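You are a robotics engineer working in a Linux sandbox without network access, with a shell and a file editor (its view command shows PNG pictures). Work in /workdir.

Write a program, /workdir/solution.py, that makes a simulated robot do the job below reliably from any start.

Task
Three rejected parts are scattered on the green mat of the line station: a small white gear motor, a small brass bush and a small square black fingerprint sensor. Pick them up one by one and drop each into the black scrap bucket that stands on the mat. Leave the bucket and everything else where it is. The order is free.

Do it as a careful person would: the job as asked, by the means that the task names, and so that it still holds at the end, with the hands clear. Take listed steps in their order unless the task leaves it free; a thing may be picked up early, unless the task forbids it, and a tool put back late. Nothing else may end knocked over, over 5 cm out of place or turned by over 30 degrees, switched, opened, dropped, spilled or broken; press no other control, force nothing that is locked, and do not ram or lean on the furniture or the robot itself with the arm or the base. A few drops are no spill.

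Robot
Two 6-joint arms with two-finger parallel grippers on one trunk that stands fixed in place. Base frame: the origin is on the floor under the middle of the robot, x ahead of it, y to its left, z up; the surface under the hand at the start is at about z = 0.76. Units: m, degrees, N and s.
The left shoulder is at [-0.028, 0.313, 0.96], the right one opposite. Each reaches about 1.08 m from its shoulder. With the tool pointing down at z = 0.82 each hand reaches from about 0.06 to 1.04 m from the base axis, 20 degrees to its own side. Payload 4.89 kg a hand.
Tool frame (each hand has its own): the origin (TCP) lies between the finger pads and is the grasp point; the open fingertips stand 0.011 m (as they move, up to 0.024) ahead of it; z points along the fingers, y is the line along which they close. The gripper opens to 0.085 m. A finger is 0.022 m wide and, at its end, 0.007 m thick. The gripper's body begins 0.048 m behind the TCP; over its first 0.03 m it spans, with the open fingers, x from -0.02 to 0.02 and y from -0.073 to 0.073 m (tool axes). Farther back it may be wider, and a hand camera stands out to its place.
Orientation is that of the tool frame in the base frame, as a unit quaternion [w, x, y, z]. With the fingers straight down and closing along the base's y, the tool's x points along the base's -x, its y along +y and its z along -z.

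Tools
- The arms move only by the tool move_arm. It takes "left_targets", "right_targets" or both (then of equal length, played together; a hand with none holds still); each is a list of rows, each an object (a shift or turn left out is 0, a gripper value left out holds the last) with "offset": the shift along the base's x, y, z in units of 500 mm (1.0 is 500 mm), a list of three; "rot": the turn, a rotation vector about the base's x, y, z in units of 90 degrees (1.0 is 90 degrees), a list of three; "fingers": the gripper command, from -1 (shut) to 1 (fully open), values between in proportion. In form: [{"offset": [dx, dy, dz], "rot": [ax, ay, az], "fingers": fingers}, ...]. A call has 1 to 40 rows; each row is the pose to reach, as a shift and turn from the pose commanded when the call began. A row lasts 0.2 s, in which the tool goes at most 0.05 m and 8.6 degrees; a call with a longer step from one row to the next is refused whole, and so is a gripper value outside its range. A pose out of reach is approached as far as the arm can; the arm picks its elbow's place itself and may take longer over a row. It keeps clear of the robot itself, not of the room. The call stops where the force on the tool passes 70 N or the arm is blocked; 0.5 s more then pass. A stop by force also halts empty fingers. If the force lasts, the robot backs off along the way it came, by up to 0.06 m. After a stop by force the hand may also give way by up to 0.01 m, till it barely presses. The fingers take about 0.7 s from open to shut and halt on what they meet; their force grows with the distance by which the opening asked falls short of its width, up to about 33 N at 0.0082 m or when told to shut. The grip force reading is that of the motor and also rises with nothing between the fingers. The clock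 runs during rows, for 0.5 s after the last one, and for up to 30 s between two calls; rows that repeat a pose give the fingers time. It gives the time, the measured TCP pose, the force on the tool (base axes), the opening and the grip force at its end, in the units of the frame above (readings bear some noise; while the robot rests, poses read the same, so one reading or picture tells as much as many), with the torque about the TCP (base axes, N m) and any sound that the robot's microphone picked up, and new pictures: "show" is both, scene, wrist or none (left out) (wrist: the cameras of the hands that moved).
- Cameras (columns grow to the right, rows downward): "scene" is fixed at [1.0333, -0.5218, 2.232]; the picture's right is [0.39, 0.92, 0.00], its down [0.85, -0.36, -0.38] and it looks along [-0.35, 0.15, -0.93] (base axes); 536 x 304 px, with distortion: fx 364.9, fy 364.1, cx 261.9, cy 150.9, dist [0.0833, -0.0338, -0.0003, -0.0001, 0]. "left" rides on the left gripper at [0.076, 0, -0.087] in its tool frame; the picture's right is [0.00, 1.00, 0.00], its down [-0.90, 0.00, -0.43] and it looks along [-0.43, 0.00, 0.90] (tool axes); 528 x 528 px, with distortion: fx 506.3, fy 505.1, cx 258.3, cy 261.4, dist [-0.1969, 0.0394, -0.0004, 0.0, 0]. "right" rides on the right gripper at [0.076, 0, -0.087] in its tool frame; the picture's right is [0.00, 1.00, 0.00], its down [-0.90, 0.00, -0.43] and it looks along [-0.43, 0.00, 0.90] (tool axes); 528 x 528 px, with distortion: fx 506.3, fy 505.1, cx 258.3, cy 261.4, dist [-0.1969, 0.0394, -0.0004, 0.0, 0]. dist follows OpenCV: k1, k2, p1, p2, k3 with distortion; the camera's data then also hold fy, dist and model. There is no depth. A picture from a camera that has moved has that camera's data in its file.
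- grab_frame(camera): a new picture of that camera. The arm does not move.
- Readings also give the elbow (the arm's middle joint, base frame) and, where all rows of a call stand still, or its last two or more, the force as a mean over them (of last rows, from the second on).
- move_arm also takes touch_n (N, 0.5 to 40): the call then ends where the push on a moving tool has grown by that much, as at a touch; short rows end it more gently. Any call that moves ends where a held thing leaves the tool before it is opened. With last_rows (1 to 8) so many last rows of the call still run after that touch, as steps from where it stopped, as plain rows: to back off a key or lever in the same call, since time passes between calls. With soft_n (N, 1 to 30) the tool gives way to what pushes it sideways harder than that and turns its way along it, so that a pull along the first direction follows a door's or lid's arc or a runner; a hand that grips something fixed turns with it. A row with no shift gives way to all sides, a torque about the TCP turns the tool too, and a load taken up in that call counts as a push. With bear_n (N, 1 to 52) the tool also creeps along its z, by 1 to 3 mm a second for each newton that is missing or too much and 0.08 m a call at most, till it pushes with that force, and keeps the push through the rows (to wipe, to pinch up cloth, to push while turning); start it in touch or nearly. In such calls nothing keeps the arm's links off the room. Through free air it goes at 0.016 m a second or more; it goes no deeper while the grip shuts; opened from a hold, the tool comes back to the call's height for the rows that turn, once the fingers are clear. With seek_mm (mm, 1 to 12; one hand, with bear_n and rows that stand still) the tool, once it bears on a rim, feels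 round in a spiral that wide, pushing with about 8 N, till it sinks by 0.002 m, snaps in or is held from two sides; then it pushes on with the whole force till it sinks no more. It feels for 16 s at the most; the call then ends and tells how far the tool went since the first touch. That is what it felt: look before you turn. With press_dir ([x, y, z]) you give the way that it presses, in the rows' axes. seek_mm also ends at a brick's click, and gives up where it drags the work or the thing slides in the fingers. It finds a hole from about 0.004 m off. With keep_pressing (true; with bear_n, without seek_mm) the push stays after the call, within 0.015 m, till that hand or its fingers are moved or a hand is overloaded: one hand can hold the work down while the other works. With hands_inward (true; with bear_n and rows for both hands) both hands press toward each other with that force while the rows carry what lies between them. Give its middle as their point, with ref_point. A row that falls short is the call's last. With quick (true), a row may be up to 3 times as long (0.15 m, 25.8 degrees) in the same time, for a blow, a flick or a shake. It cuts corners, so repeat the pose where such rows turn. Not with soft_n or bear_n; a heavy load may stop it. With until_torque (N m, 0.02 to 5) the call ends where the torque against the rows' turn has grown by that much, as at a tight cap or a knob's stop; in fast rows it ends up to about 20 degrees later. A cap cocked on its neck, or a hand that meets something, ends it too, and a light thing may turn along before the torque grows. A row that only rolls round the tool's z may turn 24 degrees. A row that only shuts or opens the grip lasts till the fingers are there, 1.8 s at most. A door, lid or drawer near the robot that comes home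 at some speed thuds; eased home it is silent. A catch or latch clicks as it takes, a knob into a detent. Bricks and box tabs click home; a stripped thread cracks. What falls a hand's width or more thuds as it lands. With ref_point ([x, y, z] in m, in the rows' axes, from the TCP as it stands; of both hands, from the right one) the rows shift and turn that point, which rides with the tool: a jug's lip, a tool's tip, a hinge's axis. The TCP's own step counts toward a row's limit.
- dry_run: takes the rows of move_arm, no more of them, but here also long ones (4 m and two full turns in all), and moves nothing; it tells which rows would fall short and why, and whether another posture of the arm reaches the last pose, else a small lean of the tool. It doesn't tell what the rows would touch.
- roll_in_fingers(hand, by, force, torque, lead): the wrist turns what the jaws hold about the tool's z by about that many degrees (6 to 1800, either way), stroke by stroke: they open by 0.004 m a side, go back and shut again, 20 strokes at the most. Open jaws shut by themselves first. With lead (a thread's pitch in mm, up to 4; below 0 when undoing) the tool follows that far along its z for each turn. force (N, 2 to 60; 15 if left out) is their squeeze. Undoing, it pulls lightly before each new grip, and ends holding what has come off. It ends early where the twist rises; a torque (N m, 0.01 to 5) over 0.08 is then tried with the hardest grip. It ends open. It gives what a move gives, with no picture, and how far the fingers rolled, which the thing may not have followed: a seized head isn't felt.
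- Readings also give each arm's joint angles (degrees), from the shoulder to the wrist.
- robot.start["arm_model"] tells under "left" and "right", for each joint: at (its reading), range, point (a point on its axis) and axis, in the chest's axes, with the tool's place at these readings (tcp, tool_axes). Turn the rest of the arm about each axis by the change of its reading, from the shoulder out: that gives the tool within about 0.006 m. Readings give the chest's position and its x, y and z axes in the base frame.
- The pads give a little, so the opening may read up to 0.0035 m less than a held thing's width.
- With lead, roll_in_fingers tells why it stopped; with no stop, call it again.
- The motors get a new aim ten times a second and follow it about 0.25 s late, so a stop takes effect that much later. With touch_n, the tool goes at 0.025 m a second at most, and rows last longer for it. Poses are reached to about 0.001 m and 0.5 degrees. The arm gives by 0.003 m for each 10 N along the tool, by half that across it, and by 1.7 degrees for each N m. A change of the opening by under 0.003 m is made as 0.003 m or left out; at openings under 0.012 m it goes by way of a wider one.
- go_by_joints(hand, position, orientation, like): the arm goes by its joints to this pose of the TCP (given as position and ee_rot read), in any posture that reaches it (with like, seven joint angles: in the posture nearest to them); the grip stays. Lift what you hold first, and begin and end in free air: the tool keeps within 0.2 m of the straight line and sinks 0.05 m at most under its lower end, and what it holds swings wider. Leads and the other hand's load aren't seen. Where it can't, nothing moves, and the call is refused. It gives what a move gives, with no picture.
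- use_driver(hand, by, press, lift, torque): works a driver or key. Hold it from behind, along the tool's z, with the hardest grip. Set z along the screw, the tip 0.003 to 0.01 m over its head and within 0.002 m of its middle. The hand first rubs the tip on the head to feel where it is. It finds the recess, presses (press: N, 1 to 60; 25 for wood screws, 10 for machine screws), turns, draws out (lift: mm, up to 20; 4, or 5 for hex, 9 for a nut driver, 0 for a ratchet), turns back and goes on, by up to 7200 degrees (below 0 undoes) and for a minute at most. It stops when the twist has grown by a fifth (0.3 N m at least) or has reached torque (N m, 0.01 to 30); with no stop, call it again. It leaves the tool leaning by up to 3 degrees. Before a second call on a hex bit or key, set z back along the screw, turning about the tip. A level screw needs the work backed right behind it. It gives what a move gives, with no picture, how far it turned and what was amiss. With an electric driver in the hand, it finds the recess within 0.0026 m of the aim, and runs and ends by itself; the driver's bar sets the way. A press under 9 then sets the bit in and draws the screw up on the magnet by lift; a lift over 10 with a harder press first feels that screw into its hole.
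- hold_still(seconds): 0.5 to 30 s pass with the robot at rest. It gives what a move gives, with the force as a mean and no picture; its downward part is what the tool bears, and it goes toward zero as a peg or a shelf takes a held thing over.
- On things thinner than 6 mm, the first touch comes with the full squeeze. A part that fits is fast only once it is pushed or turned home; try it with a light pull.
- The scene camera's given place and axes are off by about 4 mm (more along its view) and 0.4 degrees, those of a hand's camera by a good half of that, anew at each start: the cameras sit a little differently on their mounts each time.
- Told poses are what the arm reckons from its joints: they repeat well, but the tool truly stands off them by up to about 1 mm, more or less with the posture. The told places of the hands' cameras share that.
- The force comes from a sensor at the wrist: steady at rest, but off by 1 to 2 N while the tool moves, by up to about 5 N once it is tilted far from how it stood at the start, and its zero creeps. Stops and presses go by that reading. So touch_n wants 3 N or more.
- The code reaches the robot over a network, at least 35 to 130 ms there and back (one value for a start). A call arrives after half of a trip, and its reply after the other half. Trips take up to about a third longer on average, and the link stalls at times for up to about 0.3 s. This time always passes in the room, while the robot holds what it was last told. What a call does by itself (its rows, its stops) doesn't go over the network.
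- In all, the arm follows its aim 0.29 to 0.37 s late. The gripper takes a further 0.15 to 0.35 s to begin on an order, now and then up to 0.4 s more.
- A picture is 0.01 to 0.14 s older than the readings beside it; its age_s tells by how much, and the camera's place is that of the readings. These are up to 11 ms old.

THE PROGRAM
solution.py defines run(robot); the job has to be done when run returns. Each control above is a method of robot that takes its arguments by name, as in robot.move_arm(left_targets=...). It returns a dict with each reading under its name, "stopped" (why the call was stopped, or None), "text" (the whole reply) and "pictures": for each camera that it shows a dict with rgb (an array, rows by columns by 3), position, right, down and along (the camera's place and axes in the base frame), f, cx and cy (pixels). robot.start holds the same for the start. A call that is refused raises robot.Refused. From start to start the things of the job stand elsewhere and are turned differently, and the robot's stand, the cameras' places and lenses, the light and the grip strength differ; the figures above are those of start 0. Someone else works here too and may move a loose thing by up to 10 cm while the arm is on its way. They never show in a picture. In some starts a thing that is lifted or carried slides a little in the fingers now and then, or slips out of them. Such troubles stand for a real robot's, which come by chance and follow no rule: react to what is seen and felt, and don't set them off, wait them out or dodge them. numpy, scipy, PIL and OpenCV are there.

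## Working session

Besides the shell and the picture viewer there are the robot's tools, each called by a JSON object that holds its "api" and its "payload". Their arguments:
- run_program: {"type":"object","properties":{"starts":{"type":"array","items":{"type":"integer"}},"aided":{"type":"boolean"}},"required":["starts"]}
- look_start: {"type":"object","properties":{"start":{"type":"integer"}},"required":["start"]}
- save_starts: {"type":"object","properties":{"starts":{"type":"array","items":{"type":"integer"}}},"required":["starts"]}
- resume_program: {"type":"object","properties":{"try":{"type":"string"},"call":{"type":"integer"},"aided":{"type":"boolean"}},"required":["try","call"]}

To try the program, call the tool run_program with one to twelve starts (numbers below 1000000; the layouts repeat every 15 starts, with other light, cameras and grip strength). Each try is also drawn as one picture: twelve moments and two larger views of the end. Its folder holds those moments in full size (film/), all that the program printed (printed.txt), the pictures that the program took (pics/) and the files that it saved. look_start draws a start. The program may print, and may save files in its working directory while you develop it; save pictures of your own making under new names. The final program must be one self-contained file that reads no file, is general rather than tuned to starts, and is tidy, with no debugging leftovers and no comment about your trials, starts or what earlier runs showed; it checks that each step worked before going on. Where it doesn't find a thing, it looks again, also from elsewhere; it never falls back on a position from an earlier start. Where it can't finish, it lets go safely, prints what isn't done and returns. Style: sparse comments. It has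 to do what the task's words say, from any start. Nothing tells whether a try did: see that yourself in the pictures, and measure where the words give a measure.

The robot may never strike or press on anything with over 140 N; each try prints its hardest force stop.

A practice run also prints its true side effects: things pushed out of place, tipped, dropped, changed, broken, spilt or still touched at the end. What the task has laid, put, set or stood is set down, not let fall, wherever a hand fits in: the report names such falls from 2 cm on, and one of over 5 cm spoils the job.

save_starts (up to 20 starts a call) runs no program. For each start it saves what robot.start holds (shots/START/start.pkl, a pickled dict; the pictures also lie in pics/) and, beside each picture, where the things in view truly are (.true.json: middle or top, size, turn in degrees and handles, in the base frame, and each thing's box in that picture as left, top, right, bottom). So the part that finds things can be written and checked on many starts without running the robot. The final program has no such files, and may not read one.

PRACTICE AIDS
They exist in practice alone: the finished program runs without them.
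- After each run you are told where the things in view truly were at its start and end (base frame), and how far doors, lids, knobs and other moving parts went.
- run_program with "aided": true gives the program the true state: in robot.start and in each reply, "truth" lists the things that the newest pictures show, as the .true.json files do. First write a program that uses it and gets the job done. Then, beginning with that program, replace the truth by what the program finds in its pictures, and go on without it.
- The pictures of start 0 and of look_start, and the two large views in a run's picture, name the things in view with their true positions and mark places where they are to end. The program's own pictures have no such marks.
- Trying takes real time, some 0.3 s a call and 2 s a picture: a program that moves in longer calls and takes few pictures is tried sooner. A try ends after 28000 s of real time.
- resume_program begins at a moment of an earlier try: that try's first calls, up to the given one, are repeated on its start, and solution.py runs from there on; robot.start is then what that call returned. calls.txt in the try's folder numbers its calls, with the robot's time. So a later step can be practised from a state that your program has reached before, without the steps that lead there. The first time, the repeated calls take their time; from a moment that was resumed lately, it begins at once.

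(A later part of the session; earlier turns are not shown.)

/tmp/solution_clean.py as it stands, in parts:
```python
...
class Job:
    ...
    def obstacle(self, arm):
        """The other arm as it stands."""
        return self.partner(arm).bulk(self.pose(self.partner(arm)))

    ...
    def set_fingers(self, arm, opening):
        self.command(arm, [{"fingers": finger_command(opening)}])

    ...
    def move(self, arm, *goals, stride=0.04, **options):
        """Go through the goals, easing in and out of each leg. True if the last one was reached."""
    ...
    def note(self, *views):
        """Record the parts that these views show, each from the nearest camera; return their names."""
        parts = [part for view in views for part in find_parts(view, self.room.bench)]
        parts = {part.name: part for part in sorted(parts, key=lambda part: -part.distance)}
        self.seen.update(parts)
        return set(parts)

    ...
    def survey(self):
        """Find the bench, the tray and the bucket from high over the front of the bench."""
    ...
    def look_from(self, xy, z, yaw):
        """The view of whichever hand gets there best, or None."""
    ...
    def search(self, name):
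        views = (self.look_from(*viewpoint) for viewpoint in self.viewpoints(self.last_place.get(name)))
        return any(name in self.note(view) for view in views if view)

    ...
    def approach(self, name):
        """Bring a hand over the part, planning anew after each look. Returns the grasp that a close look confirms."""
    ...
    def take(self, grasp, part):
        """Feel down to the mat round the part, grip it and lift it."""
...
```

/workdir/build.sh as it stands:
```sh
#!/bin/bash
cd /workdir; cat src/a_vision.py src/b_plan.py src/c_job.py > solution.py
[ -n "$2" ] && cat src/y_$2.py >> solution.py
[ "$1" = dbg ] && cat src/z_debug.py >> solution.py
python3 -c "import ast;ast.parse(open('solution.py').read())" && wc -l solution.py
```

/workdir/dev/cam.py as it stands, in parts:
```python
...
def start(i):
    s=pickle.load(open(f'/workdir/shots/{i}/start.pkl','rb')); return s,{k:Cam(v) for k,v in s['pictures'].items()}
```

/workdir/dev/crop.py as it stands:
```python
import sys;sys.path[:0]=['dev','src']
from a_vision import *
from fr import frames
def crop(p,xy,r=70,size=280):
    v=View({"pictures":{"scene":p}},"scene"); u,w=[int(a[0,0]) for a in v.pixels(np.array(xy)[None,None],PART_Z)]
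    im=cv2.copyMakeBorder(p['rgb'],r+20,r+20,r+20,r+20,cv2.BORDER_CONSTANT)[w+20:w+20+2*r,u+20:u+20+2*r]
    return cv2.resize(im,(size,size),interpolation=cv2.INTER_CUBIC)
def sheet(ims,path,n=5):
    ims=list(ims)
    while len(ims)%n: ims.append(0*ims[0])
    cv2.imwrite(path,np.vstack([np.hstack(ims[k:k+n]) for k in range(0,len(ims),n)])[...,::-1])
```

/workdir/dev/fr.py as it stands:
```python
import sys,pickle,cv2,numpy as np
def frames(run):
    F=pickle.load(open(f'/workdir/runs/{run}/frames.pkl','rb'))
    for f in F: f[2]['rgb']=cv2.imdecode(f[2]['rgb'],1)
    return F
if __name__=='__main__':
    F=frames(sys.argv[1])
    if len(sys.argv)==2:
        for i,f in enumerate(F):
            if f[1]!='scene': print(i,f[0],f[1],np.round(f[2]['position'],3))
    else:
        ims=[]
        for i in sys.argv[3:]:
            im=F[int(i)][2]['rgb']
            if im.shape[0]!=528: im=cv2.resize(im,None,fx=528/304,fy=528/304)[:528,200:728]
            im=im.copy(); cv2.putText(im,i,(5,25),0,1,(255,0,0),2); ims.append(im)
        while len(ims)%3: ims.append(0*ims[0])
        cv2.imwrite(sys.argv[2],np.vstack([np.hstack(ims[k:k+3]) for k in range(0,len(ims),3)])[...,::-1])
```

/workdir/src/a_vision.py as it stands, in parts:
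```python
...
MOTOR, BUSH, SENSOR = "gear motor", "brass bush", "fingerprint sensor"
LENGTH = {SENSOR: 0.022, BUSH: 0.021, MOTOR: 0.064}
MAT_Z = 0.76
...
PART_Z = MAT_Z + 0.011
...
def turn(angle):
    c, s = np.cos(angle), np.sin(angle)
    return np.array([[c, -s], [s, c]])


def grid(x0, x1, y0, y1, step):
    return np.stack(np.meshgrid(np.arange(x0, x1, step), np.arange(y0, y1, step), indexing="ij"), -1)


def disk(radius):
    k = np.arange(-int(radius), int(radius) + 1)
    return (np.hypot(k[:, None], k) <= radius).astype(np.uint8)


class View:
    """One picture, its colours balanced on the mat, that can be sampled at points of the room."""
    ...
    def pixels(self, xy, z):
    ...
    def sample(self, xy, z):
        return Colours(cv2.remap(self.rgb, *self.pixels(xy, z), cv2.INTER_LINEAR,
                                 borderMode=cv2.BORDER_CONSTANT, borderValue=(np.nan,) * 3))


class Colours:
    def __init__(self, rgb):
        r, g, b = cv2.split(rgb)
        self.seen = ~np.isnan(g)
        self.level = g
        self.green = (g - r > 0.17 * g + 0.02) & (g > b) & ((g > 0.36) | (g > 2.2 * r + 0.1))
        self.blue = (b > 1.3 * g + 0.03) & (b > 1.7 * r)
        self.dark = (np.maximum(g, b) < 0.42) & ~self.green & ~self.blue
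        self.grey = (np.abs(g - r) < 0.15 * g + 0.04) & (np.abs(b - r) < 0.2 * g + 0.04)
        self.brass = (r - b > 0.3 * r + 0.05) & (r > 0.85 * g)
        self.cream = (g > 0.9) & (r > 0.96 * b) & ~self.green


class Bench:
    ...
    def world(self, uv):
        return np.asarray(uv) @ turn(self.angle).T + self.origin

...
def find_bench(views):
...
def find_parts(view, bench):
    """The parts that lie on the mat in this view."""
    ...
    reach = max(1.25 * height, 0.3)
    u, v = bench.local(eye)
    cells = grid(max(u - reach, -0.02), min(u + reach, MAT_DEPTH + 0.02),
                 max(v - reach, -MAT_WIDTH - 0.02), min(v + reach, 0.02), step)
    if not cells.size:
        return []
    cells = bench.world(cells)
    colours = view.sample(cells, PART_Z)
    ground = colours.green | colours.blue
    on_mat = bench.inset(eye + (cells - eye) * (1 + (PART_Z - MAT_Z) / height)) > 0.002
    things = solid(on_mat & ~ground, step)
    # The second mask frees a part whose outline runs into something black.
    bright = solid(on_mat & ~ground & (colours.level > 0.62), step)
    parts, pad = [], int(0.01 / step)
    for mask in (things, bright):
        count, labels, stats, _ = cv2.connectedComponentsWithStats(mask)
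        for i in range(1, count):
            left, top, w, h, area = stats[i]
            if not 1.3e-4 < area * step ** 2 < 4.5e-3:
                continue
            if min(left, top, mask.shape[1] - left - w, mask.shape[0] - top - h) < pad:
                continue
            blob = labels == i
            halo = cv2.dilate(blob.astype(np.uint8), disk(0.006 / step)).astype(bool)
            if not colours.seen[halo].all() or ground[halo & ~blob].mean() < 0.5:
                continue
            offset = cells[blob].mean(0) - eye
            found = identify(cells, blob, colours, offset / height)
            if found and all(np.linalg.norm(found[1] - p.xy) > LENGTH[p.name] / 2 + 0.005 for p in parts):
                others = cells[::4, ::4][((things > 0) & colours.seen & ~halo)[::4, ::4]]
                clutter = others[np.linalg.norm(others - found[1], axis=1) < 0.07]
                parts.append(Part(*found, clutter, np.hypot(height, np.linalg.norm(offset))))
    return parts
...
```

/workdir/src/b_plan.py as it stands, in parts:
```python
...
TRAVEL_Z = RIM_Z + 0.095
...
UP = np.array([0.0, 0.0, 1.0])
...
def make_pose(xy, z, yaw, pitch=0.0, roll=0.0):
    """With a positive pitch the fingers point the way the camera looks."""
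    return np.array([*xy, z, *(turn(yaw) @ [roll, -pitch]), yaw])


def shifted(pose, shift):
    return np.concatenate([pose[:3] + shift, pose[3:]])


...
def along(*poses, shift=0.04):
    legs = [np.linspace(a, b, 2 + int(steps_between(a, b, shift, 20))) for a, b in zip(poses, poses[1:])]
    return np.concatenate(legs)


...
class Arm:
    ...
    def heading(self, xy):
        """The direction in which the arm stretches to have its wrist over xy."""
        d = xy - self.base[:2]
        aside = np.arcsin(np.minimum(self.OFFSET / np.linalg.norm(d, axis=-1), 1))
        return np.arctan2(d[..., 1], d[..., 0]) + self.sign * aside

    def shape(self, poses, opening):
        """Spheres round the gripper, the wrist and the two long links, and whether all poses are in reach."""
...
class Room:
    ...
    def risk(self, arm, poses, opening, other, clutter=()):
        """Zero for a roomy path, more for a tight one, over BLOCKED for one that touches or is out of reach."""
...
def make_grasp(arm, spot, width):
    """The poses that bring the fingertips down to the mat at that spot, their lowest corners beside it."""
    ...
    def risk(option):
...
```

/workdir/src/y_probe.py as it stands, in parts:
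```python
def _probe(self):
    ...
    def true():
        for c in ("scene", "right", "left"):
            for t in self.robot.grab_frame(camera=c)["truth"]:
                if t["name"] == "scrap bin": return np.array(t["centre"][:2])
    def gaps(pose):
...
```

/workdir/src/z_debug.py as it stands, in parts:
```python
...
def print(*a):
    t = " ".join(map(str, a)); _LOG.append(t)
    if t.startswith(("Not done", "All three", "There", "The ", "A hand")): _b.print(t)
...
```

View /tmp/o.png

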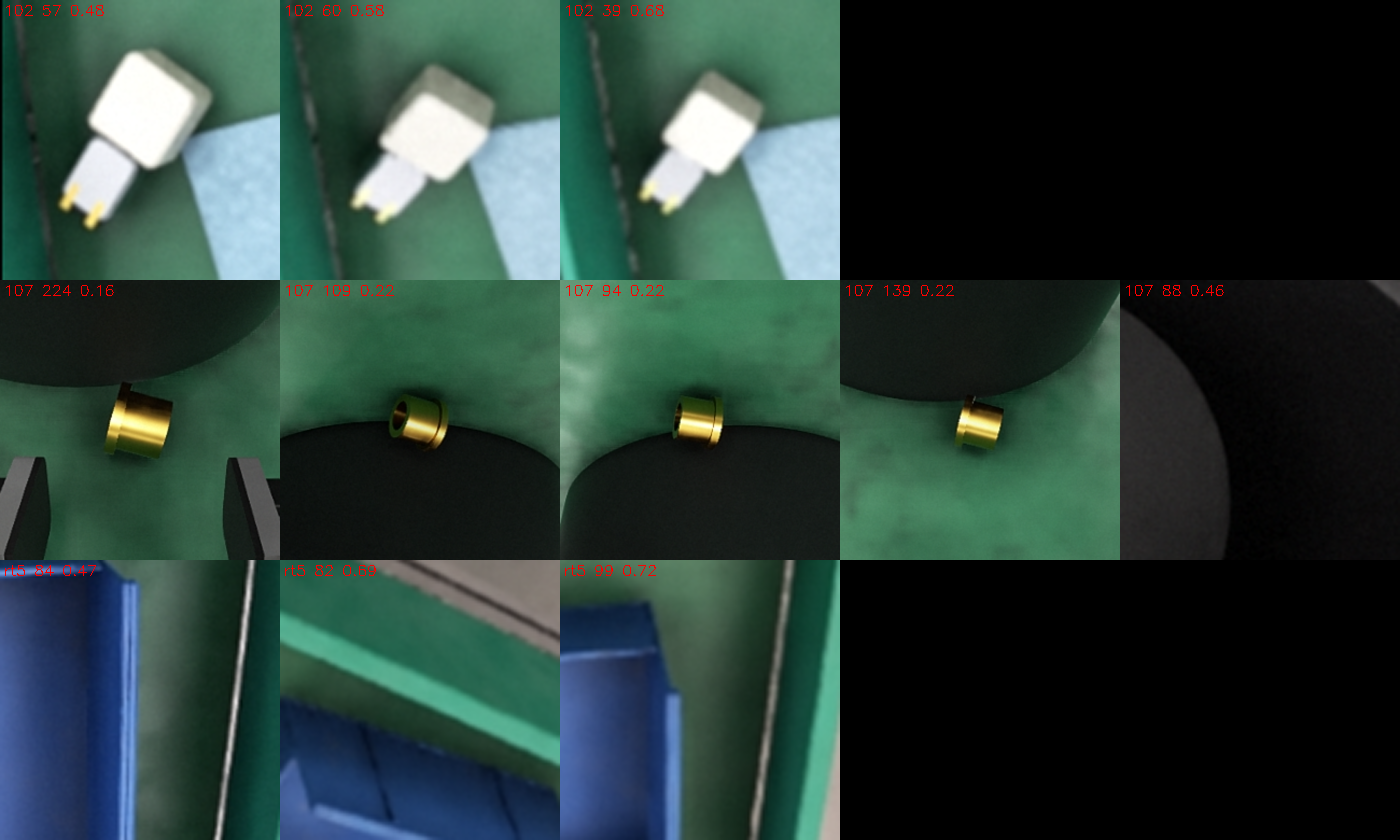

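```bash
cd /workdir && cat > dev/corpus.py <<'E'
import sys,glob,os,pickle;sys.path[:0]=['dev','src']
from a_vision import *
from fr import frames
def bench_of(F):
    return find_bench([View({"pictures":{f[1]:f[2]}},f[1]) for f in F[:5] if f[1]!='scene'])
def corpus(*pats):
    """unique hand frames with the truth that holds at that time"""
    for run in sorted(sum([glob.glob('runs/'+a) for a in pats],[])):
        run=os.path.basename(run)
        if not os.path.exists(f'runs/{run}/frames.pkl'): continue
        F=frames(run); b=bench_of(F); seen=[]
        for i,(t,c,p,T,st) in enumerate(F):
            if c=='scene': continue
            key=np.r_[p['position'],p['right'],[x for n in (MOTOR,BUSH,SENSOR) for x in (T[n]['centre'][:2] if n in T else (0,0))]]
            if any(np.abs(key[:6]-k[:6]).max()<.01 for k in seen): continue
            seen.append(key)
            yield run,i,View({"pictures":{c:p}},c),b,T
E
cat > /tmp/col.py <<'E'
import sys;sys.path[:0]=['dev']
from corpus import *
R={'cloth':{}, 'can':{}, 'box':{},'sensor':{}}
def med(v,xy,r,z):
    rgb=cv2.remap(v.rgb,*v.pixels(xy+grid(-r,r,-r,r,.001),z),cv2.INTER_LINEAR,borderMode=cv2.BORDER_CONSTANT,borderValue=(np.nan,)*3).reshape(-1,3)
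    return None if np.isnan(rgb).any() else rgb
for run,i,v,b,T in corpus('008_*','009_*','010_*'):
    x=med(v,b.world((.42,-.93)),.02,MAT_Z)
    if x is not None and np.median(x[:,2])>.8 and np.median(x[:,2]-x[:,1])>0: R['cloth'].setdefault(run,[]).append(np.r_[np.median(x,0),np.percentile(x[:,0]/x[:,2],[5,50,95])])
    for p in find_parts(v,b):
        if p.name not in T or np.linalg.norm(p.xy-T[p.name]['centre'][:2])>.01: continue
        if p.name==MOTOR: L=[('can',med(v,p.xy-turn(p.angle)@[.016,0],.004,MAT_Z+.018)),('box',med(v,p.xy+turn(p.angle)@[.016,0],.004,MAT_Z+.02))]
        elif p.name==SENSOR: L=[('sensor',med(v,p.xy,.008,MAT_Z+.01))]
        else: L=[]
        for k,x in L:
            if x is not None:
                x=x[x[:,1]>=np.median(x[:,1])]
                R[k].setdefault(run,[]).append(np.r_[np.median(x,0),np.percentile(x[:,0]/x[:,2],[5,50,95])])
for run in sorted(R['can']):
    print(run[4:].ljust(9),' | '.join(k+(' g %.2f r/b %.2f-%.2f'%(np.median(A[:,1]),A[:,3 if k!='cloth' else 4].min(),A[:,4 if k!='cloth' else 5].max())+(' g/b %.2f'%np.median(A[:,1]/A[:,2])) if len(A:=np.array(R[k].get(run,[]))) else ' -') for k in R))
E
python3 /tmp/col.py
```

```text
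start1    cloth - | can g 1.49 r/b 0.98-1.00 g/b 0.98 | box g 1.61 r/b 1.00-1.59 g/b 1.39 | sensor g 0.68 r/b 0.83-1.05 g/b 1.02
start10   cloth - | can g 1.62 r/b 0.93-0.95 g/b 0.95 | box g 1.50 r/b 1.30-2.98 g/b 2.02 | sensor g 0.60 r/b 0.94-0.99 g/b 0.97
start11   cloth - | can g 2.02 r/b 0.93-0.98 g/b 0.99 | box g 1.87 r/b 1.27-3.02 g/b 2.13 | sensor g 0.41 r/b 0.95-1.01 g/b 1.01
start12   cloth - | can g 1.80 r/b 0.95-0.97 g/b 0.97 | box g 1.64 r/b 1.17-2.51 g/b 1.84 | sensor g 0.61 r/b 0.96-1.03 g/b 0.96
start2    cloth - | can g 1.62 r/b 0.93-0.96 g/b 0.97 | box g 1.47 r/b 1.38-2.35 g/b 2.03 | sensor g 0.58 r/b 0.94-0.99 g/b 1.00
start3    cloth g 1.23 r/b 0.78-0.95 g/b 0.96 | can g 1.13 r/b 0.91-0.94 g/b 0.95 | box g 1.21 r/b 1.29-2.99 g/b 1.90 | sensor g 0.73 r/b 0.91-1.00 g/b 0.99
start4    cloth - | can g 1.69 r/b 0.96-0.98 g/b 0.99 | box g 1.74 r/b 1.16-2.29 g/b 1.74 | sensor g 0.31 r/b 0.94-1.02 g/b 1.01
start5    cloth g 1.49 r/b 0.78-0.83 g/b 0.93 | can g 1.56 r/b 0.89-0.98 g/b 0.97 | box g 1.43 r/b 1.46-2.83 g/b 2.05 | sensor g 0.78 r/b 0.97-1.03 g/b 0.98
start6    cloth - | can g 1.72 r/b 0.96-1.06 g/b 1.01 | box g 1.58 r/b 1.32-2.21 g/b 1.80 | sensor g 0.35 r/b 0.90-0.99 g/b 1.00
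start7    cloth - | can g 1.74 r/b 0.94-0.98 g/b 0.99 | box g 1.70 r/b 1.16-2.21 g/b 1.58 | sensor g 0.54 r/b 0.90-1.02 g/b 1.02
start8    cloth - | can g 1.56 r/b 0.93-0.95 g/b 0.99 | box g 1.47 r/b 1.90-3.06 g/b 2.16 | sensor g 0.31 r/b 0.78-1.00 g/b 0.99
start9    cloth - | can g 1.57 r/b 0.92-0.94 g/b 0.95 | box g 1.08 r/b 1.43-2.97 g/b 1.81 | sensor g 0.76 r/b 0.93-0.98 g/b 0.98
start13   cloth - | can g 1.65 r/b 0.97-1.01 g/b 1.00 | box g 1.56 r/b 1.27-3.31 g/b 2.08 | sensor g 0.18 r/b 0.73-1.02 g/b 1.03
start14   cloth - | can g 1.70 r/b 0.94-0.99 g/b 0.97 | box g 1.82 r/b 1.04-2.49 g/b 1.65 | sensor g 0.18 r/b 0.92-1.12 g/b 1.03
start5    cloth g 1.48 r/b 0.80-0.82 g/b 0.93 | can g 1.47 r/b 0.92-0.97 g/b 0.96 | box g 1.44 r/b 1.31-2.79 g/b 1.82 | sensor g 0.62 r/b 0.97-1.03 g/b 0.98
start8    cloth - | can g 1.55 r/b 0.90-0.95 g/b 0.99 | box g 1.35 r/b 1.90-3.76 g/b 2.23 | sensor g 0.46 r/b 0.91-1.02 g/b 0.98
start100  cloth g 1.49 r/b 0.77-0.81 g/b 0.96 | can g 1.51 r/b 0.94-1.00 g/b 0.97 | box g 1.71 r/b 1.03-3.46 g/b 1.25 | sensor g 1.40 r/b 0.95-1.04 g/b 1.00
start101  cloth - | can g 1.78 r/b 0.86-0.98 g/b 0.98 | box g 1.69 r/b 0.96-2.94 g/b 1.56 | sensor g 0.44 r/b 0.90-1.02 g/b 0.98
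start102  cloth - | can g 1.74 r/b 0.96-0.99 g/b 0.97 | box g 1.63 r/b 1.26-2.65 g/b 1.81 | sensor g 1.62 r/b 0.97-1.04 g/b 0.99
start103  cloth g 1.56 r/b 0.77-0.83 g/b 0.93 | can g 1.64 r/b 0.99-1.07 g/b 1.01 | box g 1.67 r/b 1.07-3.73 g/b 1.90 | sensor g 0.12 r/b 0.80-1.08 g/b 1.04
start104  cloth g 1.46 r/b 0.77-0.79 g/b 0.94 | can g 1.41 r/b 0.92-0.99 g/b 0.97 | box g 1.68 r/b 0.98-2.42 g/b 1.03 | sensor g 0.30 r/b 0.88-1.07 g/b 1.00
start105  cloth - | can g 1.59 r/b 0.88-1.00 g/b 0.98 | box g 1.64 r/b 1.29-3.01 g/b 2.08 | sensor g 0.79 r/b 0.92-1.00 g/b 1.01
start106  cloth g 1.12 r/b 0.76-0.78 g/b 1.00 | can g 1.70 r/b 0.94-0.99 g/b 0.97 | box g 1.89 r/b 1.02-2.88 g/b 1.77 | sensor g 1.70 r/b 0.91-1.05 g/b 1.00
start107  cloth g 1.31 r/b 0.76-0.82 g/b 0.97 | can g 1.64 r/b 0.90-0.96 g/b 0.99 | box g 1.55 r/b 1.23-2.41 g/b 1.97 | sensor g 0.55 r/b 0.92-1.02 g/b 1.01
```

```bash
cd /workdir && python3 - <<'E'
s=open('src/a_vision.py').read()
old="""        self.dark = (np.maximum(g, b) < 0.42) & ~self.green & ~self.blue
"""
new="""        self.pale_blue = (r < 0.86 * b) & (b > 0.8)
        self.dark = (np.maximum(g, b) < 0.42) & ~self.green & ~self.blue
"""
assert old in s; s=s.replace(old,new)
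s=s.replace("    ground = colours.green | colours.blue\n","    ground = colours.green | colours.blue | colours.pale_blue\n")
s=s.replace("(colours.level > 0.62), step)","((colours.level > 0.62) | colours.brass), step)")
s=s.replace("ground[halo & ~blob].mean() < 0.5","ground[halo & ~blob].mean() < 0.3")
open('src/a_vision.py','w').write(s)
E
cat > dev/t_det.py <<'E'
import sys;sys.path[:0]=['dev']
from corpus import *
import a_vision as A
from crop import crop,sheet
import pickle,time
feat={}
_id=A.identify
def spy(cells,blob,colours,slope,*a):
    r=_id(cells,blob,colours,slope,*a)
    if r: feat[(r[0],*np.round(r[1],4))]=(cells,blob,colours,slope)
    return r
A.identify=spy
rows=[];false=[];missed=[]; cur=None
for run,i,v,b,T in corpus(*sys.argv[1:]):
    if run!=cur:
        cur=run; F=frames(run); hist={n:np.array([f[3][n]['centre'] for f in F if n in f[3]]) for n in LENGTH}
    feat.clear(); P=find_parts(v,b)
    for p in P:
        ok=np.linalg.norm(hist[p.name][:,:2]-p.xy,axis=1).min()<.015
        cells,blob,col,slope=feat[(p.name,*np.round(p.xy,4))]
        rgb=cv2.remap(v.rgb,*v.pixels(cells,PART_Z),cv2.INTER_LINEAR); step=np.linalg.norm(cells[1,0]-cells[0,0])
        ring=cv2.dilate(blob.astype(np.uint8),disk(.006/step)).astype(bool)&~blob
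        gr=(rgb[...,1]-rgb[...,0])/(rgb[...,1]+.1)
        pts=cells[blob]; rad=cv2.minEnclosingCircle((pts*1000).astype(np.float32))[1]/1000
        f=(np.median(gr[blob]),np.median(gr[ring]),len(pts)*step**2/np.pi/rad**2,len(pts)*step**2*1e6,np.percentile(col.level[blob],95),(col.green|col.blue|col.pale_blue)[ring].mean(),p.distance)
        rows.append((p.name,ok,*f,run,i))
        if not ok:
            print('FALSE',run,i,p.name,p.xy.round(3),np.round(f,2)); im=crop(v.picture,p.xy,60); cv2.putText(im,f'{run[-3:]} {i} {p.name[:6]}',(3,15),0,.5,(255,0,0),1); false.append(im)
    for n in LENGTH:
        if n in T and not any(p.name==n for p in P):
            c=np.array(T[n]['centre']); d=np.linalg.norm(c-v.position)
            if c[2]>.79 or c[2]<.75 or np.linalg.norm(c[:2]-T['scrap bin']['centre'][:2])<.1 or d>.55: continue
            if not v.sample(c[:2]+grid(-.035,.035,-.035,.035,.005),PART_Z).seen.all(): continue
            im=crop(v.picture,c[:2],int(np.clip(24/d,45,130))); cv2.putText(im,f'{run[-3:]} {i} {n[:6]}',(3,15),0,.5,(255,0,0),1); missed.append(im)
pickle.dump(rows,open('/tmp/det.pkl','wb'))
for n in LENGTH:
    R=np.array([r[2:9] for r in rows if r[0]==n and r[1]]); print(n,len(R)); print(np.percentile(R,[0,2,50,98,100],axis=0).round(2))
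print(len(false),'false',len(missed),'missed')
sm=lambda L:[cv2.resize(x,(200,200),interpolation=cv2.INTER_AREA) for x in L]
if false: sheet(sm(false),'/tmp/false.png',8)
for k in range(0,len(missed),48): sheet(sm(missed[k:k+48]),f'/tmp/missed{k//48}.png',8)
E
time python3 dev/t_det.py '008_*' '009_*' '010_*'
```

```text
FALSE 009_start14 12 fingerprint sensor [ 0.448 -0.392] [1.50e-01 1.90e-01 3.20e-01 6.65e+02 1.24e+00 7.50e-01 2.70e-01]
FALSE 009_start8 23 fingerprint sensor [ 0.739 -0.943] [8.0000e-02 9.0000e-02 5.7000e-01 2.6395e+02 1.6100e+00 6.2000e-01
 7.3000e-01]
FALSE 010_start100 45 fingerprint sensor [0.743 0.012] [1.6000e-01 2.0000e-01 5.3000e-01 1.7573e+02 8.8000e-01 9.4000e-01
 4.7000e-01]
FALSE 010_start101 13 fingerprint sensor [0.707 0.03 ] [4.0000e-02 2.8000e-01 8.1000e-01 4.6852e+02 1.9700e+00 5.2000e-01
 5.2000e-01]
FALSE 010_start101 20 fingerprint sensor [0.709 0.031] [3.0000e-02 2.9000e-01 8.5000e-01 4.6838e+02 1.9000e+00 5.1000e-01
 4.9000e-01]
FALSE 010_start101 45 fingerprint sensor [0.704 0.035] [5.00e-02 2.90e-01 5.20e-01 5.39e+02 1.62e+00 6.30e-01 6.70e-01]
FALSE 010_start101 48 gear motor [0.711 0.033] [1.1000e-01 3.5000e-01 3.7000e-01 8.7129e+02 2.0200e+00 7.7000e-01
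 4.6000e-01]
FALSE 010_start101 69 fingerprint sensor [0.704 0.03 ] [5.0000e-02 3.1000e-01 8.2000e-01 4.5918e+02 1.5000e+00 6.2000e-01
 5.8000e-01]
FALSE 010_start101 72 fingerprint sensor [0.709 0.032] [1.0000e-02 2.8000e-01 8.3000e-01 3.9007e+02 1.6900e+00 9.8000e-01
 4.6000e-01]
FALSE 010_start101 75 gear motor [0.716 0.035] [1.6000e-01 3.2000e-01 3.9000e-01 8.5611e+02 1.6900e+00 7.4000e-01
 4.4000e-01]
FALSE 010_start101 78 fingerprint sensor [0.764 0.01 ] [1.6000e-01 2.1000e-01 2.7000e-01 2.4925e+02 1.0900e+00 9.2000e-01
 2.1000e-01]
FALSE 010_start101 78 fingerprint sensor [0.71  0.029] [1.0000e-02 3.8000e-01 6.9000e-01 2.4275e+02 2.0400e+00 7.1000e-01
 2.1000e-01]
FALSE 010_start103 9 fingerprint sensor [ 0.674 -0.497] [-4.0000e-02  6.0000e-02  5.3000e-01  3.5925e+02  6.6000e-01  4.3000e-01
  2.3000e-01]
FALSE 010_start103 12 fingerprint sensor [ 0.67  -0.494] [-2.0000e-02  2.6000e-01  5.6000e-01  5.5625e+02  7.8000e-01  4.2000e-01
  1.8000e-01]
FALSE 010_start103 33 fingerprint sensor [ 0.679 -0.507] [-4.0000e-02  0.0000e+00  5.7000e-01  2.4058e+02  7.2000e-01  4.1000e-01
  6.3000e-01]
FALSE 010_start103 45 fingerprint sensor [ 0.334 -1.045] [-3.0e-02  1.6e-01  4.7e-01  2.4e+02  9.5e-01  4.7e-01  5.9e-01]
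FALSE 010_start103 45 fingerprint sensor [ 0.852 -0.852] [1.40e-01 3.30e-01 8.40e-01 2.82e+02 1.38e+00 9.80e-01 7.80e-01]
FALSE 010_start103 54 fingerprint sensor [0.741 0.013] [  0.16   0.2    0.51 148.58   0.88   0.94   0.47]
FALSE 010_start103 60 fingerprint sensor [ 0.856 -0.85 ] [1.0000e-02 3.8000e-01 9.3000e-01 4.3039e+02 1.7800e+00 9.9000e-01
 5.7000e-01]
FALSE 010_start103 63 fingerprint sensor [ 0.857 -0.852] [-1.0000e-02  3.7000e-01  9.4000e-01  4.3562e+02  1.7500e+00  9.9000e-01
  5.1000e-01]
FALSE 010_start103 66 fingerprint sensor [ 0.333 -1.045] [-3.0000e-02  1.3000e-01  4.9000e-01  2.3649e+02  1.1100e+00  4.8000e-01
  4.6000e-01]
FALSE 010_start103 78 fingerprint sensor [ 0.859 -0.851] [-3.0000e-02  3.7000e-01  9.4000e-01  4.3588e+02  1.8200e+00  1.0000e+00
  4.8000e-01]
FALSE 010_start103 81 fingerprint sensor [ 0.859 -0.851] [-4.00e-02  4.00e-01  9.50e-01  3.97e+02  1.92e+00  1.00e+00  2.10e-01]
FALSE 010_start103 84 fingerprint sensor [ 0.859 -0.851] [-1.0000e-02  4.2000e-01  9.6000e-01  3.8375e+02  1.9700e+00  9.3000e-01
  1.5000e-01]
FALSE 010_start104 12 fingerprint sensor [ 0.445 -0.397] [1.5000e-01 1.9000e-01 3.1000e-01 9.2725e+02 1.3000e+00 8.5000e-01
 2.7000e-01]
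FALSE 010_start104 78 fingerprint sensor [ 0.339 -1.097] [-1.0000e-02  1.7000e-01  3.4000e-01  1.4352e+02  1.0900e+00  5.0000e-01
  4.9000e-01]
FALSE 010_start104 127 fingerprint sensor [ 0.585 -0.338] [1.600e-01 1.900e-01 5.000e-01 6.105e+02 1.250e+00 8.900e-01 3.000e-01]
FALSE 010_start104 127 brass bush [ 0.418 -0.374] [-3.0000e-02  3.3000e-01  6.6000e-01  5.4475e+02  1.5900e+00  6.5000e-01
  2.0000e-01]
FALSE 010_start104 154 fingerprint sensor [ 0.472 -0.385] [1.4000e-01 2.0000e-01 5.1000e-01 4.9895e+02 7.7000e-01 6.2000e-01
 4.8000e-01]
FALSE 010_start104 163 fingerprint sensor [ 0.472 -0.385] [1.3000e-01 1.9000e-01 5.4000e-01 4.2279e+02 7.8000e-01 5.7000e-01
 4.8000e-01]
FALSE 010_start104 175 fingerprint sensor [ 0.468 -0.387] [1.3000e-01 1.9000e-01 5.2000e-01 2.6797e+02 7.5000e-01 5.1000e-01
 4.8000e-01]
FALSE 010_start106 95 fingerprint sensor [ 0.333 -0.668] [6.000e-02 7.000e-02 3.500e-01 1.386e+02 1.130e+00 4.400e-01 7.000e-01]
FALSE 010_start107 30 fingerprint sensor [ 0.331 -0.638] [8.0000e-02 9.0000e-02 4.0000e-01 1.4003e+02 9.5000e-01 4.4000e-01
 6.4000e-01]
FALSE 010_start107 94 fingerprint sensor [ 0.381 -0.274] [1.6000e-01 1.9000e-01 6.2000e-01 1.7975e+02 1.4100e+00 9.6000e-01
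 2.4000e-01]
FALSE 010_start107 139 fingerprint sensor [ 0.354 -0.353] [1.6000e-01 1.9000e-01 7.0000e-01 2.8125e+02 1.2000e+00 7.9000e-01
 3.1000e-01]
FALSE 010_start107 188 brass bush [ 0.334 -0.391] [1.7000e-01 1.7000e-01 4.6000e-01 3.5125e+02 1.3500e+00 3.2000e-01
 3.4000e-01]
FALSE 010_start107 188 fingerprint sensor [ 0.354 -0.355] [1.6000e-01 1.9000e-01 7.6000e-01 2.8525e+02 1.2200e+00 7.4000e-01
 3.1000e-01]
fingerprint sensor 173
[[-6.0000e-02  2.6000e-01  7.4000e-01  3.7261e+02  7.3000e-01  9.7000e-01
   1.5000e-01]
 [-5.0000e-02  2.9000e-01  8.1000e-01  3.7769e+02  8.4000e-01  9.8000e-01
   1.5000e-01]
 [ 1.0000e-02  3.2000e-01  9.7000e-01  4.2669e+02  1.4700e+00  1.0000e+00
   4.6000e-01]
 [ 5.0000e-02  3.7000e-01  1.0000e+00  5.0736e+02  2.0700e+00  1.0000e+00
   7.1000e-01]
 [ 6.0000e-02  3.7000e-01  1.0100e+00  5.2000e+02  2.1600e+00  1.0000e+00
   8.4000e-01]]
brass bush 206
[[-3.5000e-01  2.0000e-01  5.7000e-01  2.3826e+02  6.3000e-01  3.7000e-01
   1.5000e-01]
 [-2.6000e-01  2.5000e-01  6.3000e-01  2.7185e+02  9.0000e-01  6.1000e-01
   1.5000e-01]
 [-6.0000e-02  3.2000e-01  8.5000e-01  5.1663e+02  1.5900e+00  1.0000e+00
   5.1000e-01]
 [ 3.0000e-02  3.6000e-01  9.9000e-01  7.6939e+02  2.1500e+00  1.0000e+00
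   7.4000e-01]
 [ 7.0000e-02  3.9000e-01  1.0000e+00  9.2028e+02  2.4100e+00  1.0000e+00
   7.9000e-01]]
gear motor 200
[[-8.00000e-02  1.50000e-01  3.40000e-01  1.60538e+03  1.47000e+00
   6.60000e-01  1.40000e-01]
 [-7.00000e-02  2.20000e-01  4.00000e-01  1.84278e+03  1.57000e+00
   8.40000e-01  1.50000e-01]
 [ 1.00000e-02  3.10000e-01  5.00000e-01  2.21200e+03  1.85000e+00
   9.90000e-01  5.00000e-01]
 [ 6.00000e-02  3.60000e-01  6.80000e-01  3.43212e+03  2.20000e+00
   1.00000e+00  7.60000e-01]
 [ 9.00000e-02  3.80000e-01  7.10000e-01  3.72046e+03  2.31000e+00
   1.00000e+00  8.40000e-01]]
37 false 16 missed
real	2m21.549s
user	2m18.026s
sys	0m4.278s
```

View /tmp/false.png

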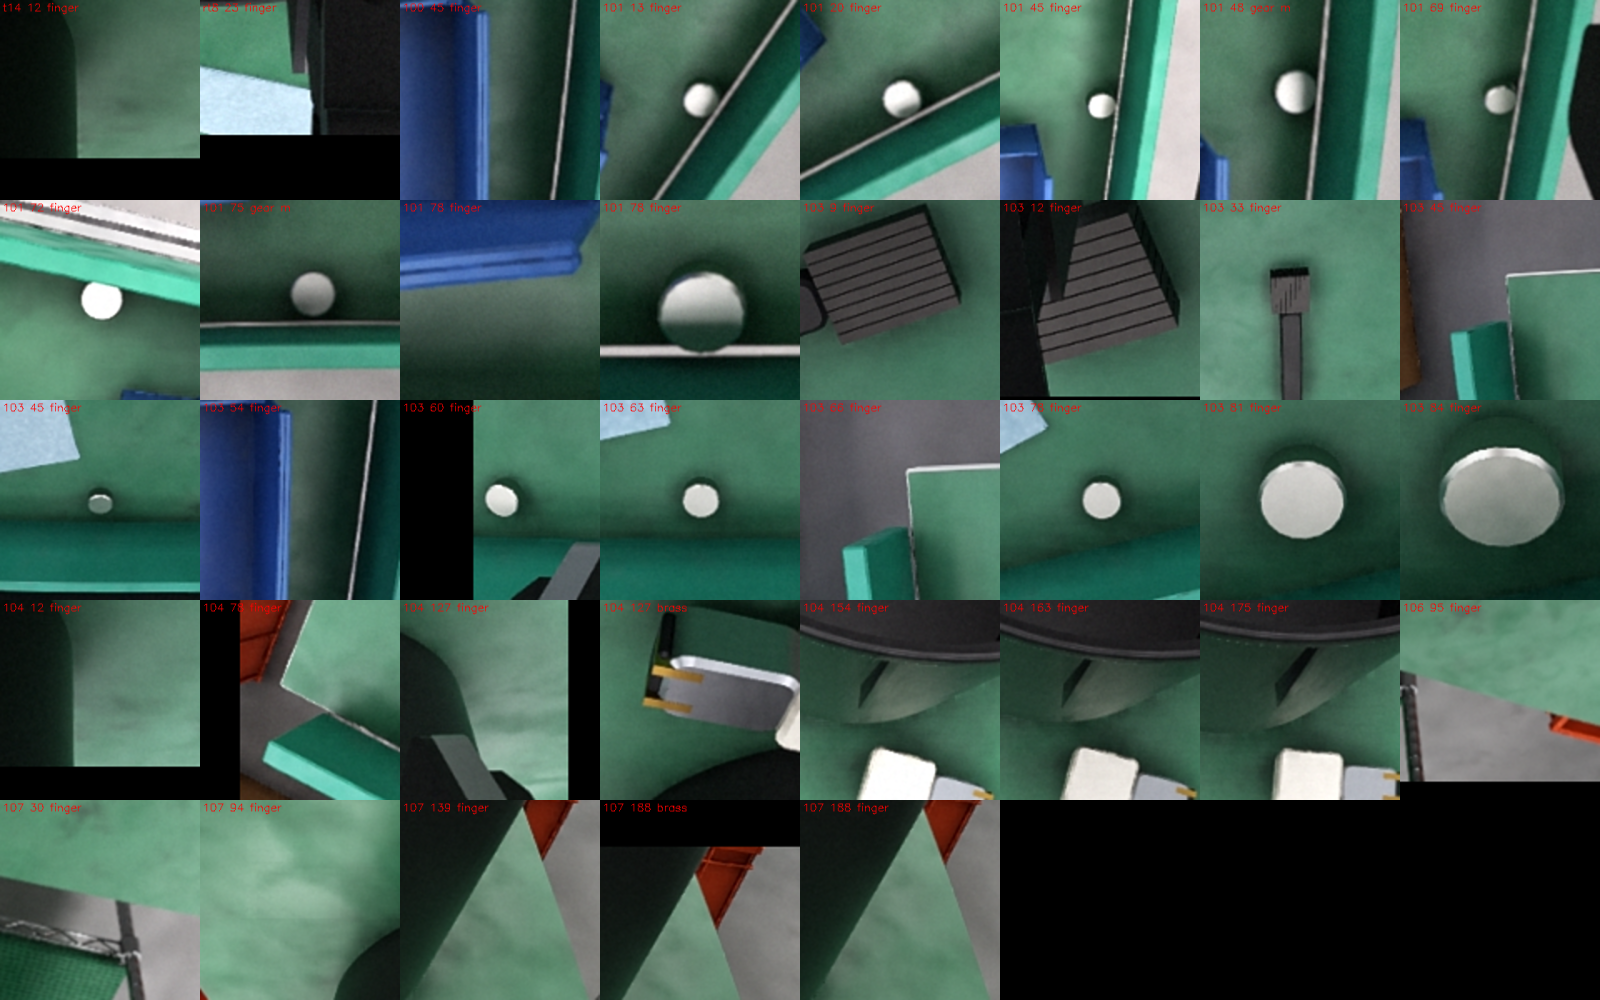

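View /tmp/missed0.png

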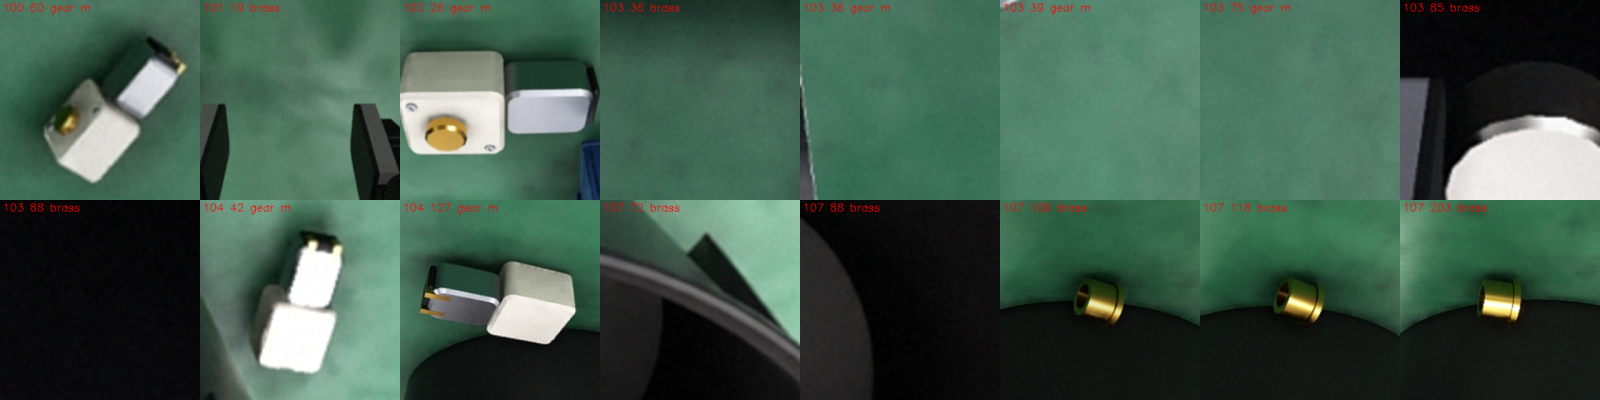

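```bash
cd /workdir && grep -h "TRUTH" runs/0{08,09,10}*/log.txt | awk '{print $3,$NF}' | sort | uniq -c | sort -k2,2 -k3,3n | awk '{printf "%s:%s x%s  ", $2,$3,$1}'; echo; python3 -c "
import json,glob
for t in json.load(open(glob.glob('shots/0/pics/*scene.true.json')[0])): print(t)" | cut -c1-250
cat > dev/t_mask.py <<'E'
import sys;sys.path[:0]=['dev']
from corpus import *
import a_vision as A
from crop import sheet
masks=[]; _s=A.solid
def sp(m,step,*a):
    r=_s(m,step,*a); masks.append((m,r)); return r
A.solid=sp
cap={}; _samp=View.sample
def samp(self,xy,z):
    cap['cells']=xy; return _samp(self,xy,z)
View.sample=samp
out=[]; cache={}
for a in sys.argv[1:]:
    run,i,name=a.split(':'); run=os.path.basename(glob.glob(f'runs/{run}')[0])
    if run not in cache: cache={run:frames(run)}
    F=cache[run]; b=bench_of(F); t,c,p,T,st=F[int(i)]; v=View({"pictures":{c:p}},c)
    xy=np.array(eval(name)) if ',' in name else np.array([T[n] for n in T if name in n][0]['centre'][:2])
    masks.clear(); P=find_parts(v,b); cells=cap['cells']; step=np.linalg.norm(cells[1,0]-cells[0,0])
    print(a,[(q.name,(1e3*(q.xy-xy)).round(),round(np.degrees(q.angle))) for q in P if np.linalg.norm(q.xy-xy)<.06])
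    k=np.unravel_index(np.linalg.norm(cells-xy,axis=-1).argmin(),cells.shape[:2]); r=int(.055/step)
    cut=lambda im:cv2.resize(cv2.copyMakeBorder(im,r,r,r,r,cv2.BORDER_CONSTANT)[k[0]:k[0]+2*r,k[1]:k[1]+2*r],(220,220),interpolation=cv2.INTER_NEAREST)
    im=cut(np.nan_to_num(cv2.remap(v.rgb,*v.pixels(cells,PART_Z),cv2.INTER_LINEAR)*130).clip(0,255).astype(np.uint8)); cv2.putText(im,a[-16:],(3,12),0,.45,(255,0,0),1)
    out.append(im); out+=[cut(np.dstack([m*90+s*160,s*160+m*90,m*255]).astype(np.uint8)) for m,s in masks]; n=len(masks)+1
sheet(out,'/tmp/o.png',2*n)
E
python3 dev/t_mask.py '010*100:60:motor' '010*102:26:motor' '010*104:42:motor' '010*104:127:motor' '010*107:109:bush' '010*107:203:bush' '010*107:94:bush' '010*101:75:.71,.03' '010*101:48:.71,.03' '010*102:57:.663,-1.003'
```

```text
brass:0 x69  brass:1 x19  brass:2 x1  brass:8 x6  brass:15 x1  brass:16 x2  brass:17 x1  brass:19 x3  brass:20 x1  brass:21 x1  brass:24 x2  brass:32 x2  brass:33 x1  brass:47 x1  brass:52 x1  brass:90 x8  brass:180 x11  fingerprint:0 x88  fingerprint:1 x8  fingerprint:8 x2  fingerprint:9 x1  fingerprint:16 x4  fingerprint:23 x1  fingerprint:29 x1  fingerprint:33 x1  fingerprint:34 x1  fingerprint:36 x1  fingerprint:37 x1  fingerprint:45 x1  fingerprint:90 x3  fingerprint:156 x3  fingerprint:157 x1  fingerprint:172 x2  fingerprint:179 x4  fingerprint:180 x27  gear:0 x51  gear:1 x4  gear:8 x7  gear:9 x2  gear:10 x1  gear:14 x1  gear:15 x6  gear:16 x4  gear:18 x2  gear:23 x1  gear:24 x1  gear:30 x1  gear:35 x1  gear:36 x1  gear:37 x2  gear:90 x16  gear:130 x2  gear:161 x1  gear:174 x1  gear:175 x1  gear:178 x2  gear:179 x3  gear:180 x13  
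time_s
things
010*100:60:motor []
010*102:26:motor []
010*104:42:motor []
010*104:127:motor [('brass bush', array([-14., -22.]), 0)]
010*107:109:bush []
010*107:203:bush []
010*107:94:bush [('brass bush', array([ -0., -10.]), 0)]
010*101:75:.71,.03 [('gear motor', array([6., 5.]), -174)]
010*101:48:.71,.03 [('gear motor', array([1., 3.]), -177)]
010*102:57:.663,-1.003 [('gear motor', array([-0., -9.]), 135)]
```

View /tmp/o.png

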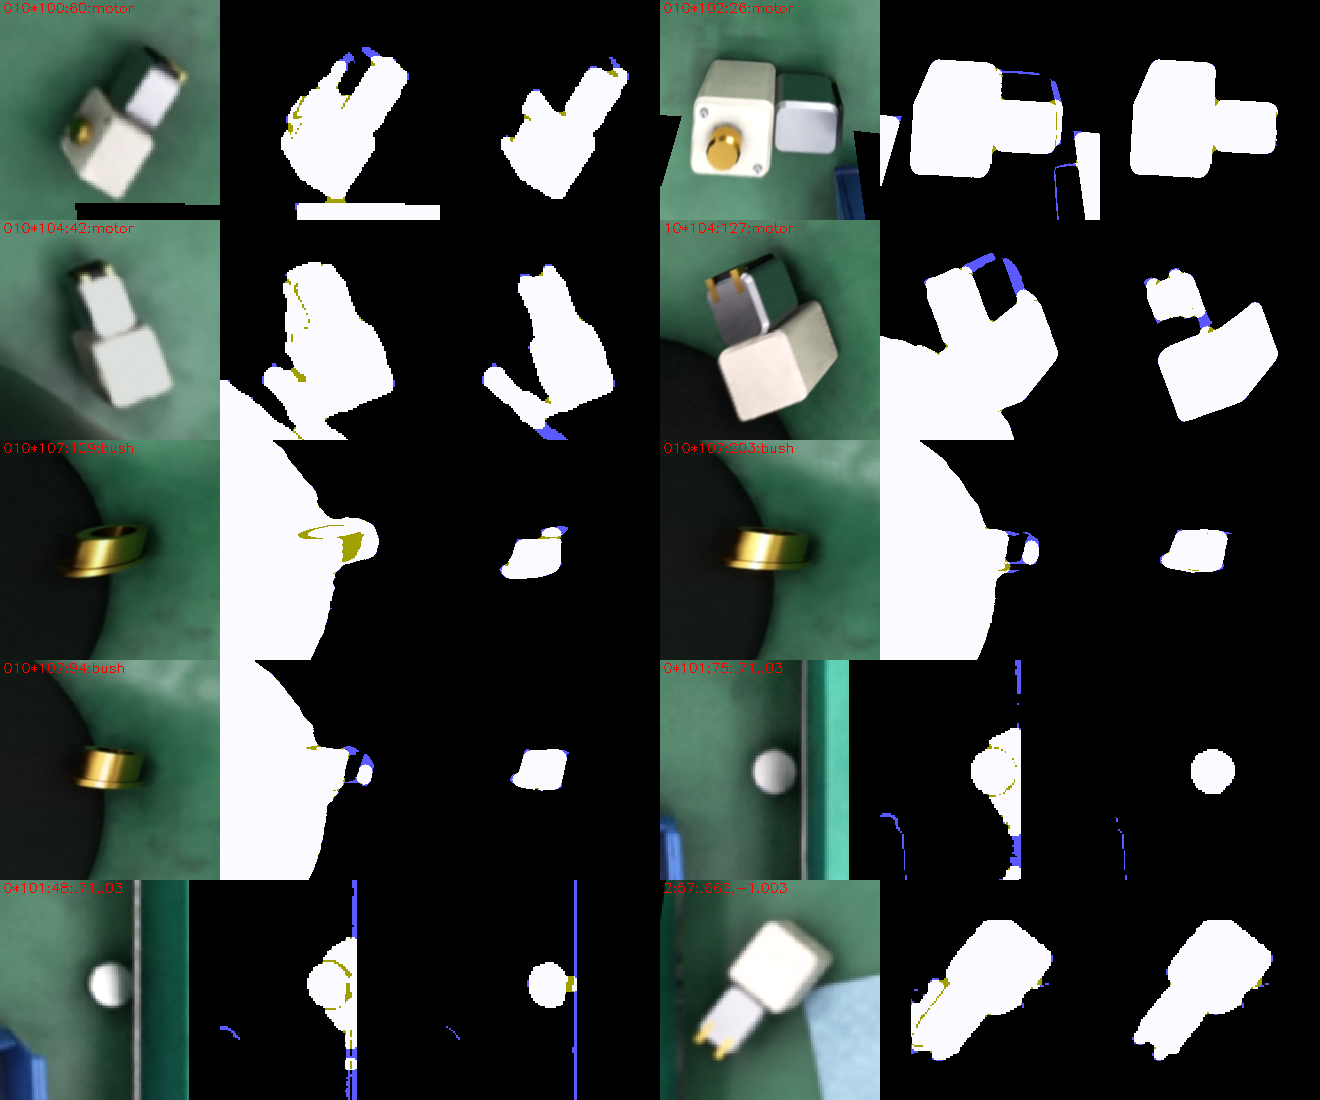

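```bash
cd /workdir && grep "TRUTH.*finger.*tilt 90" runs/0{08,09,10}*/log.txt | cut -c1-170; cat > dev/mkcache.py <<'E'
import sys;sys.path[:0]=['dev']
from corpus import *
out=[];cur=None
for run,i,v,b,T in corpus(*sys.argv[1:]):
    if run!=cur:
        cur=run; F=frames(run); hist={n:np.array([f[3][n]['centre'] for f in F if n in f[3]]) for n in LENGTH}
        extra={'010_start101':(SENSOR,(.709,.031,.766)),'010_start103':(SENSOR,(.858,-.851,.766)),'010_start102':(MOTOR,(.663,-1.003,.771))}.get(run)
        if extra: hist[extra[0]]=np.vstack([hist[extra[0]],extra[1]])
    p=dict(v.picture); p['rgb']=cv2.imencode('.png',p['rgb'])[1]
    out.append((run,i,p,(b.origin,b.angle),T,hist))
pickle.dump(out,open('dev/cache.pkl','wb')); print(len(out))
E
python3 dev/mkcache.py '008_*' '009_*' '010_*'
cat > /tmp/dbg.py <<'E'
import sys;sys.path[:0]=['dev']
from corpus import *
import a_vision as A
_id=A.identify
def spy(cells,blob,colours,slope):
    r=_id(cells,blob,colours,slope); pts=cells[blob]
    print(pts.mean(0).round(3),np.ptp(pts@turn(np.arctan2(slope[1],slope[0])),axis=0).round(3),slope.round(2),r); return r
A.identify=spy
F=frames('010_start107');b=bench_of(F)
for i in (109,203,94): print(i); find_parts(View({"pictures":{F[i][1]:F[i][2]}},F[i][1]),b)
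E
python3 /tmp/dbg.py
```

```text
runs/008_start2/log.txt:   TRUTH t=104.1 fingerprint sensor [0.466, -0.376, 0.96] -> [0.391, -0.423, 0.776] tilt 90
runs/008_start4/log.txt:   TRUTH t=135.2 fingerprint sensor [0.64, -0.493, 0.961] -> [0.665, -0.481, 0.776] tilt 90
runs/008_start9/log.txt:   TRUTH t=109.3 fingerprint sensor [0.671, -0.476, 0.96] -> [0.72, -0.48, 0.776] tilt 90
636
109
203
94
[ 0.381 -0.273] [0.013 0.019] [-0.53 -1.43] ('fingerprint sensor', array([ 0.3806844 , -0.27439821]), 0.0)
[ 0.381 -0.273] [0.013 0.019] [-0.53 -1.43] ('fingerprint sensor', array([ 0.3806844 , -0.27439821]), 0.0)
[ 0.448 -0.269] [0.026 0.02 ] [-0.02 -1.39] ('brass bush', array([ 0.44759374, -0.27439038]), 0.0)
```

```bash
cd /workdir && cat > src/y_side.py <<'E'


def _side(self):
    self.survey(); room = self.room; arm = self.right
    rng = np.random.default_rng(int(self.robot.start["pictures"]["scene"]["rgb"].sum()))
    spots = []
    for name in (SENSOR, BUSH):
        if name not in self.seen and not self.search(name): continue
        g = self.approach(name); part = self.seen.pop(name)
        if g is None: continue
        arm = g.arm; other = self.obstacle(arm); best = None
        for k in range(600):
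            yaw = arm.heading(part.xy) + rng.uniform(-2.5, 2.5); s = rng.choice([-1, 1])
            a = make_grasp(arm, make_pose(part.xy, MAT_Z, yaw, s * np.radians(42)), 0.021)
            b = make_grasp(arm, make_pose(part.xy, MAT_Z, yaw, -s * np.radians(42)), 0.021)
            up = 0.05 * UP
            r = room.risk(arm, along(g.hover, shifted(g.hover, up), shifted(a.hover, up), a.hover, a.low, a.hover, shifted(a.hover, up), shifted(b.hover, up), b.hover, b.low), 0.05, other)
            if r < 0.3: best = a, b; break
        if best is None: print("The side: no way for", name); continue
        a, b = best
        self.move(arm, shifted(g.hover, up), shifted(a.hover, up))
        if self.take(a, part):
            self.move(arm, shifted(a.hover, up), shifted(b.hover, up), b.hover, shifted(b.low, 0.03 * UP))
            self.move(arm, b.low, stride=0.003, touch_n=3)
            self.set_fingers(arm, 0.05); self.move(arm, b.hover, stride=0.02); spots.append(part.xy)
    for xy in spots:
        for a in rng.uniform(0, 6.3, 3):
            view = self.look_from(xy - turn(a) @ [rng.uniform(0, 0.2), 0], TRAVEL_Z, a)
            if view: self.note(view)
    self.seen = {}
    self.last_place = dict(zip((SENSOR, BUSH), spots))
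    self.survey = lambda: True
    self.todo = [SENSOR, BUSH]
    _work(self)
_work, Job.work = Job.work, _side
E
./build.sh dbg side
```

```text
980 solution.py
```

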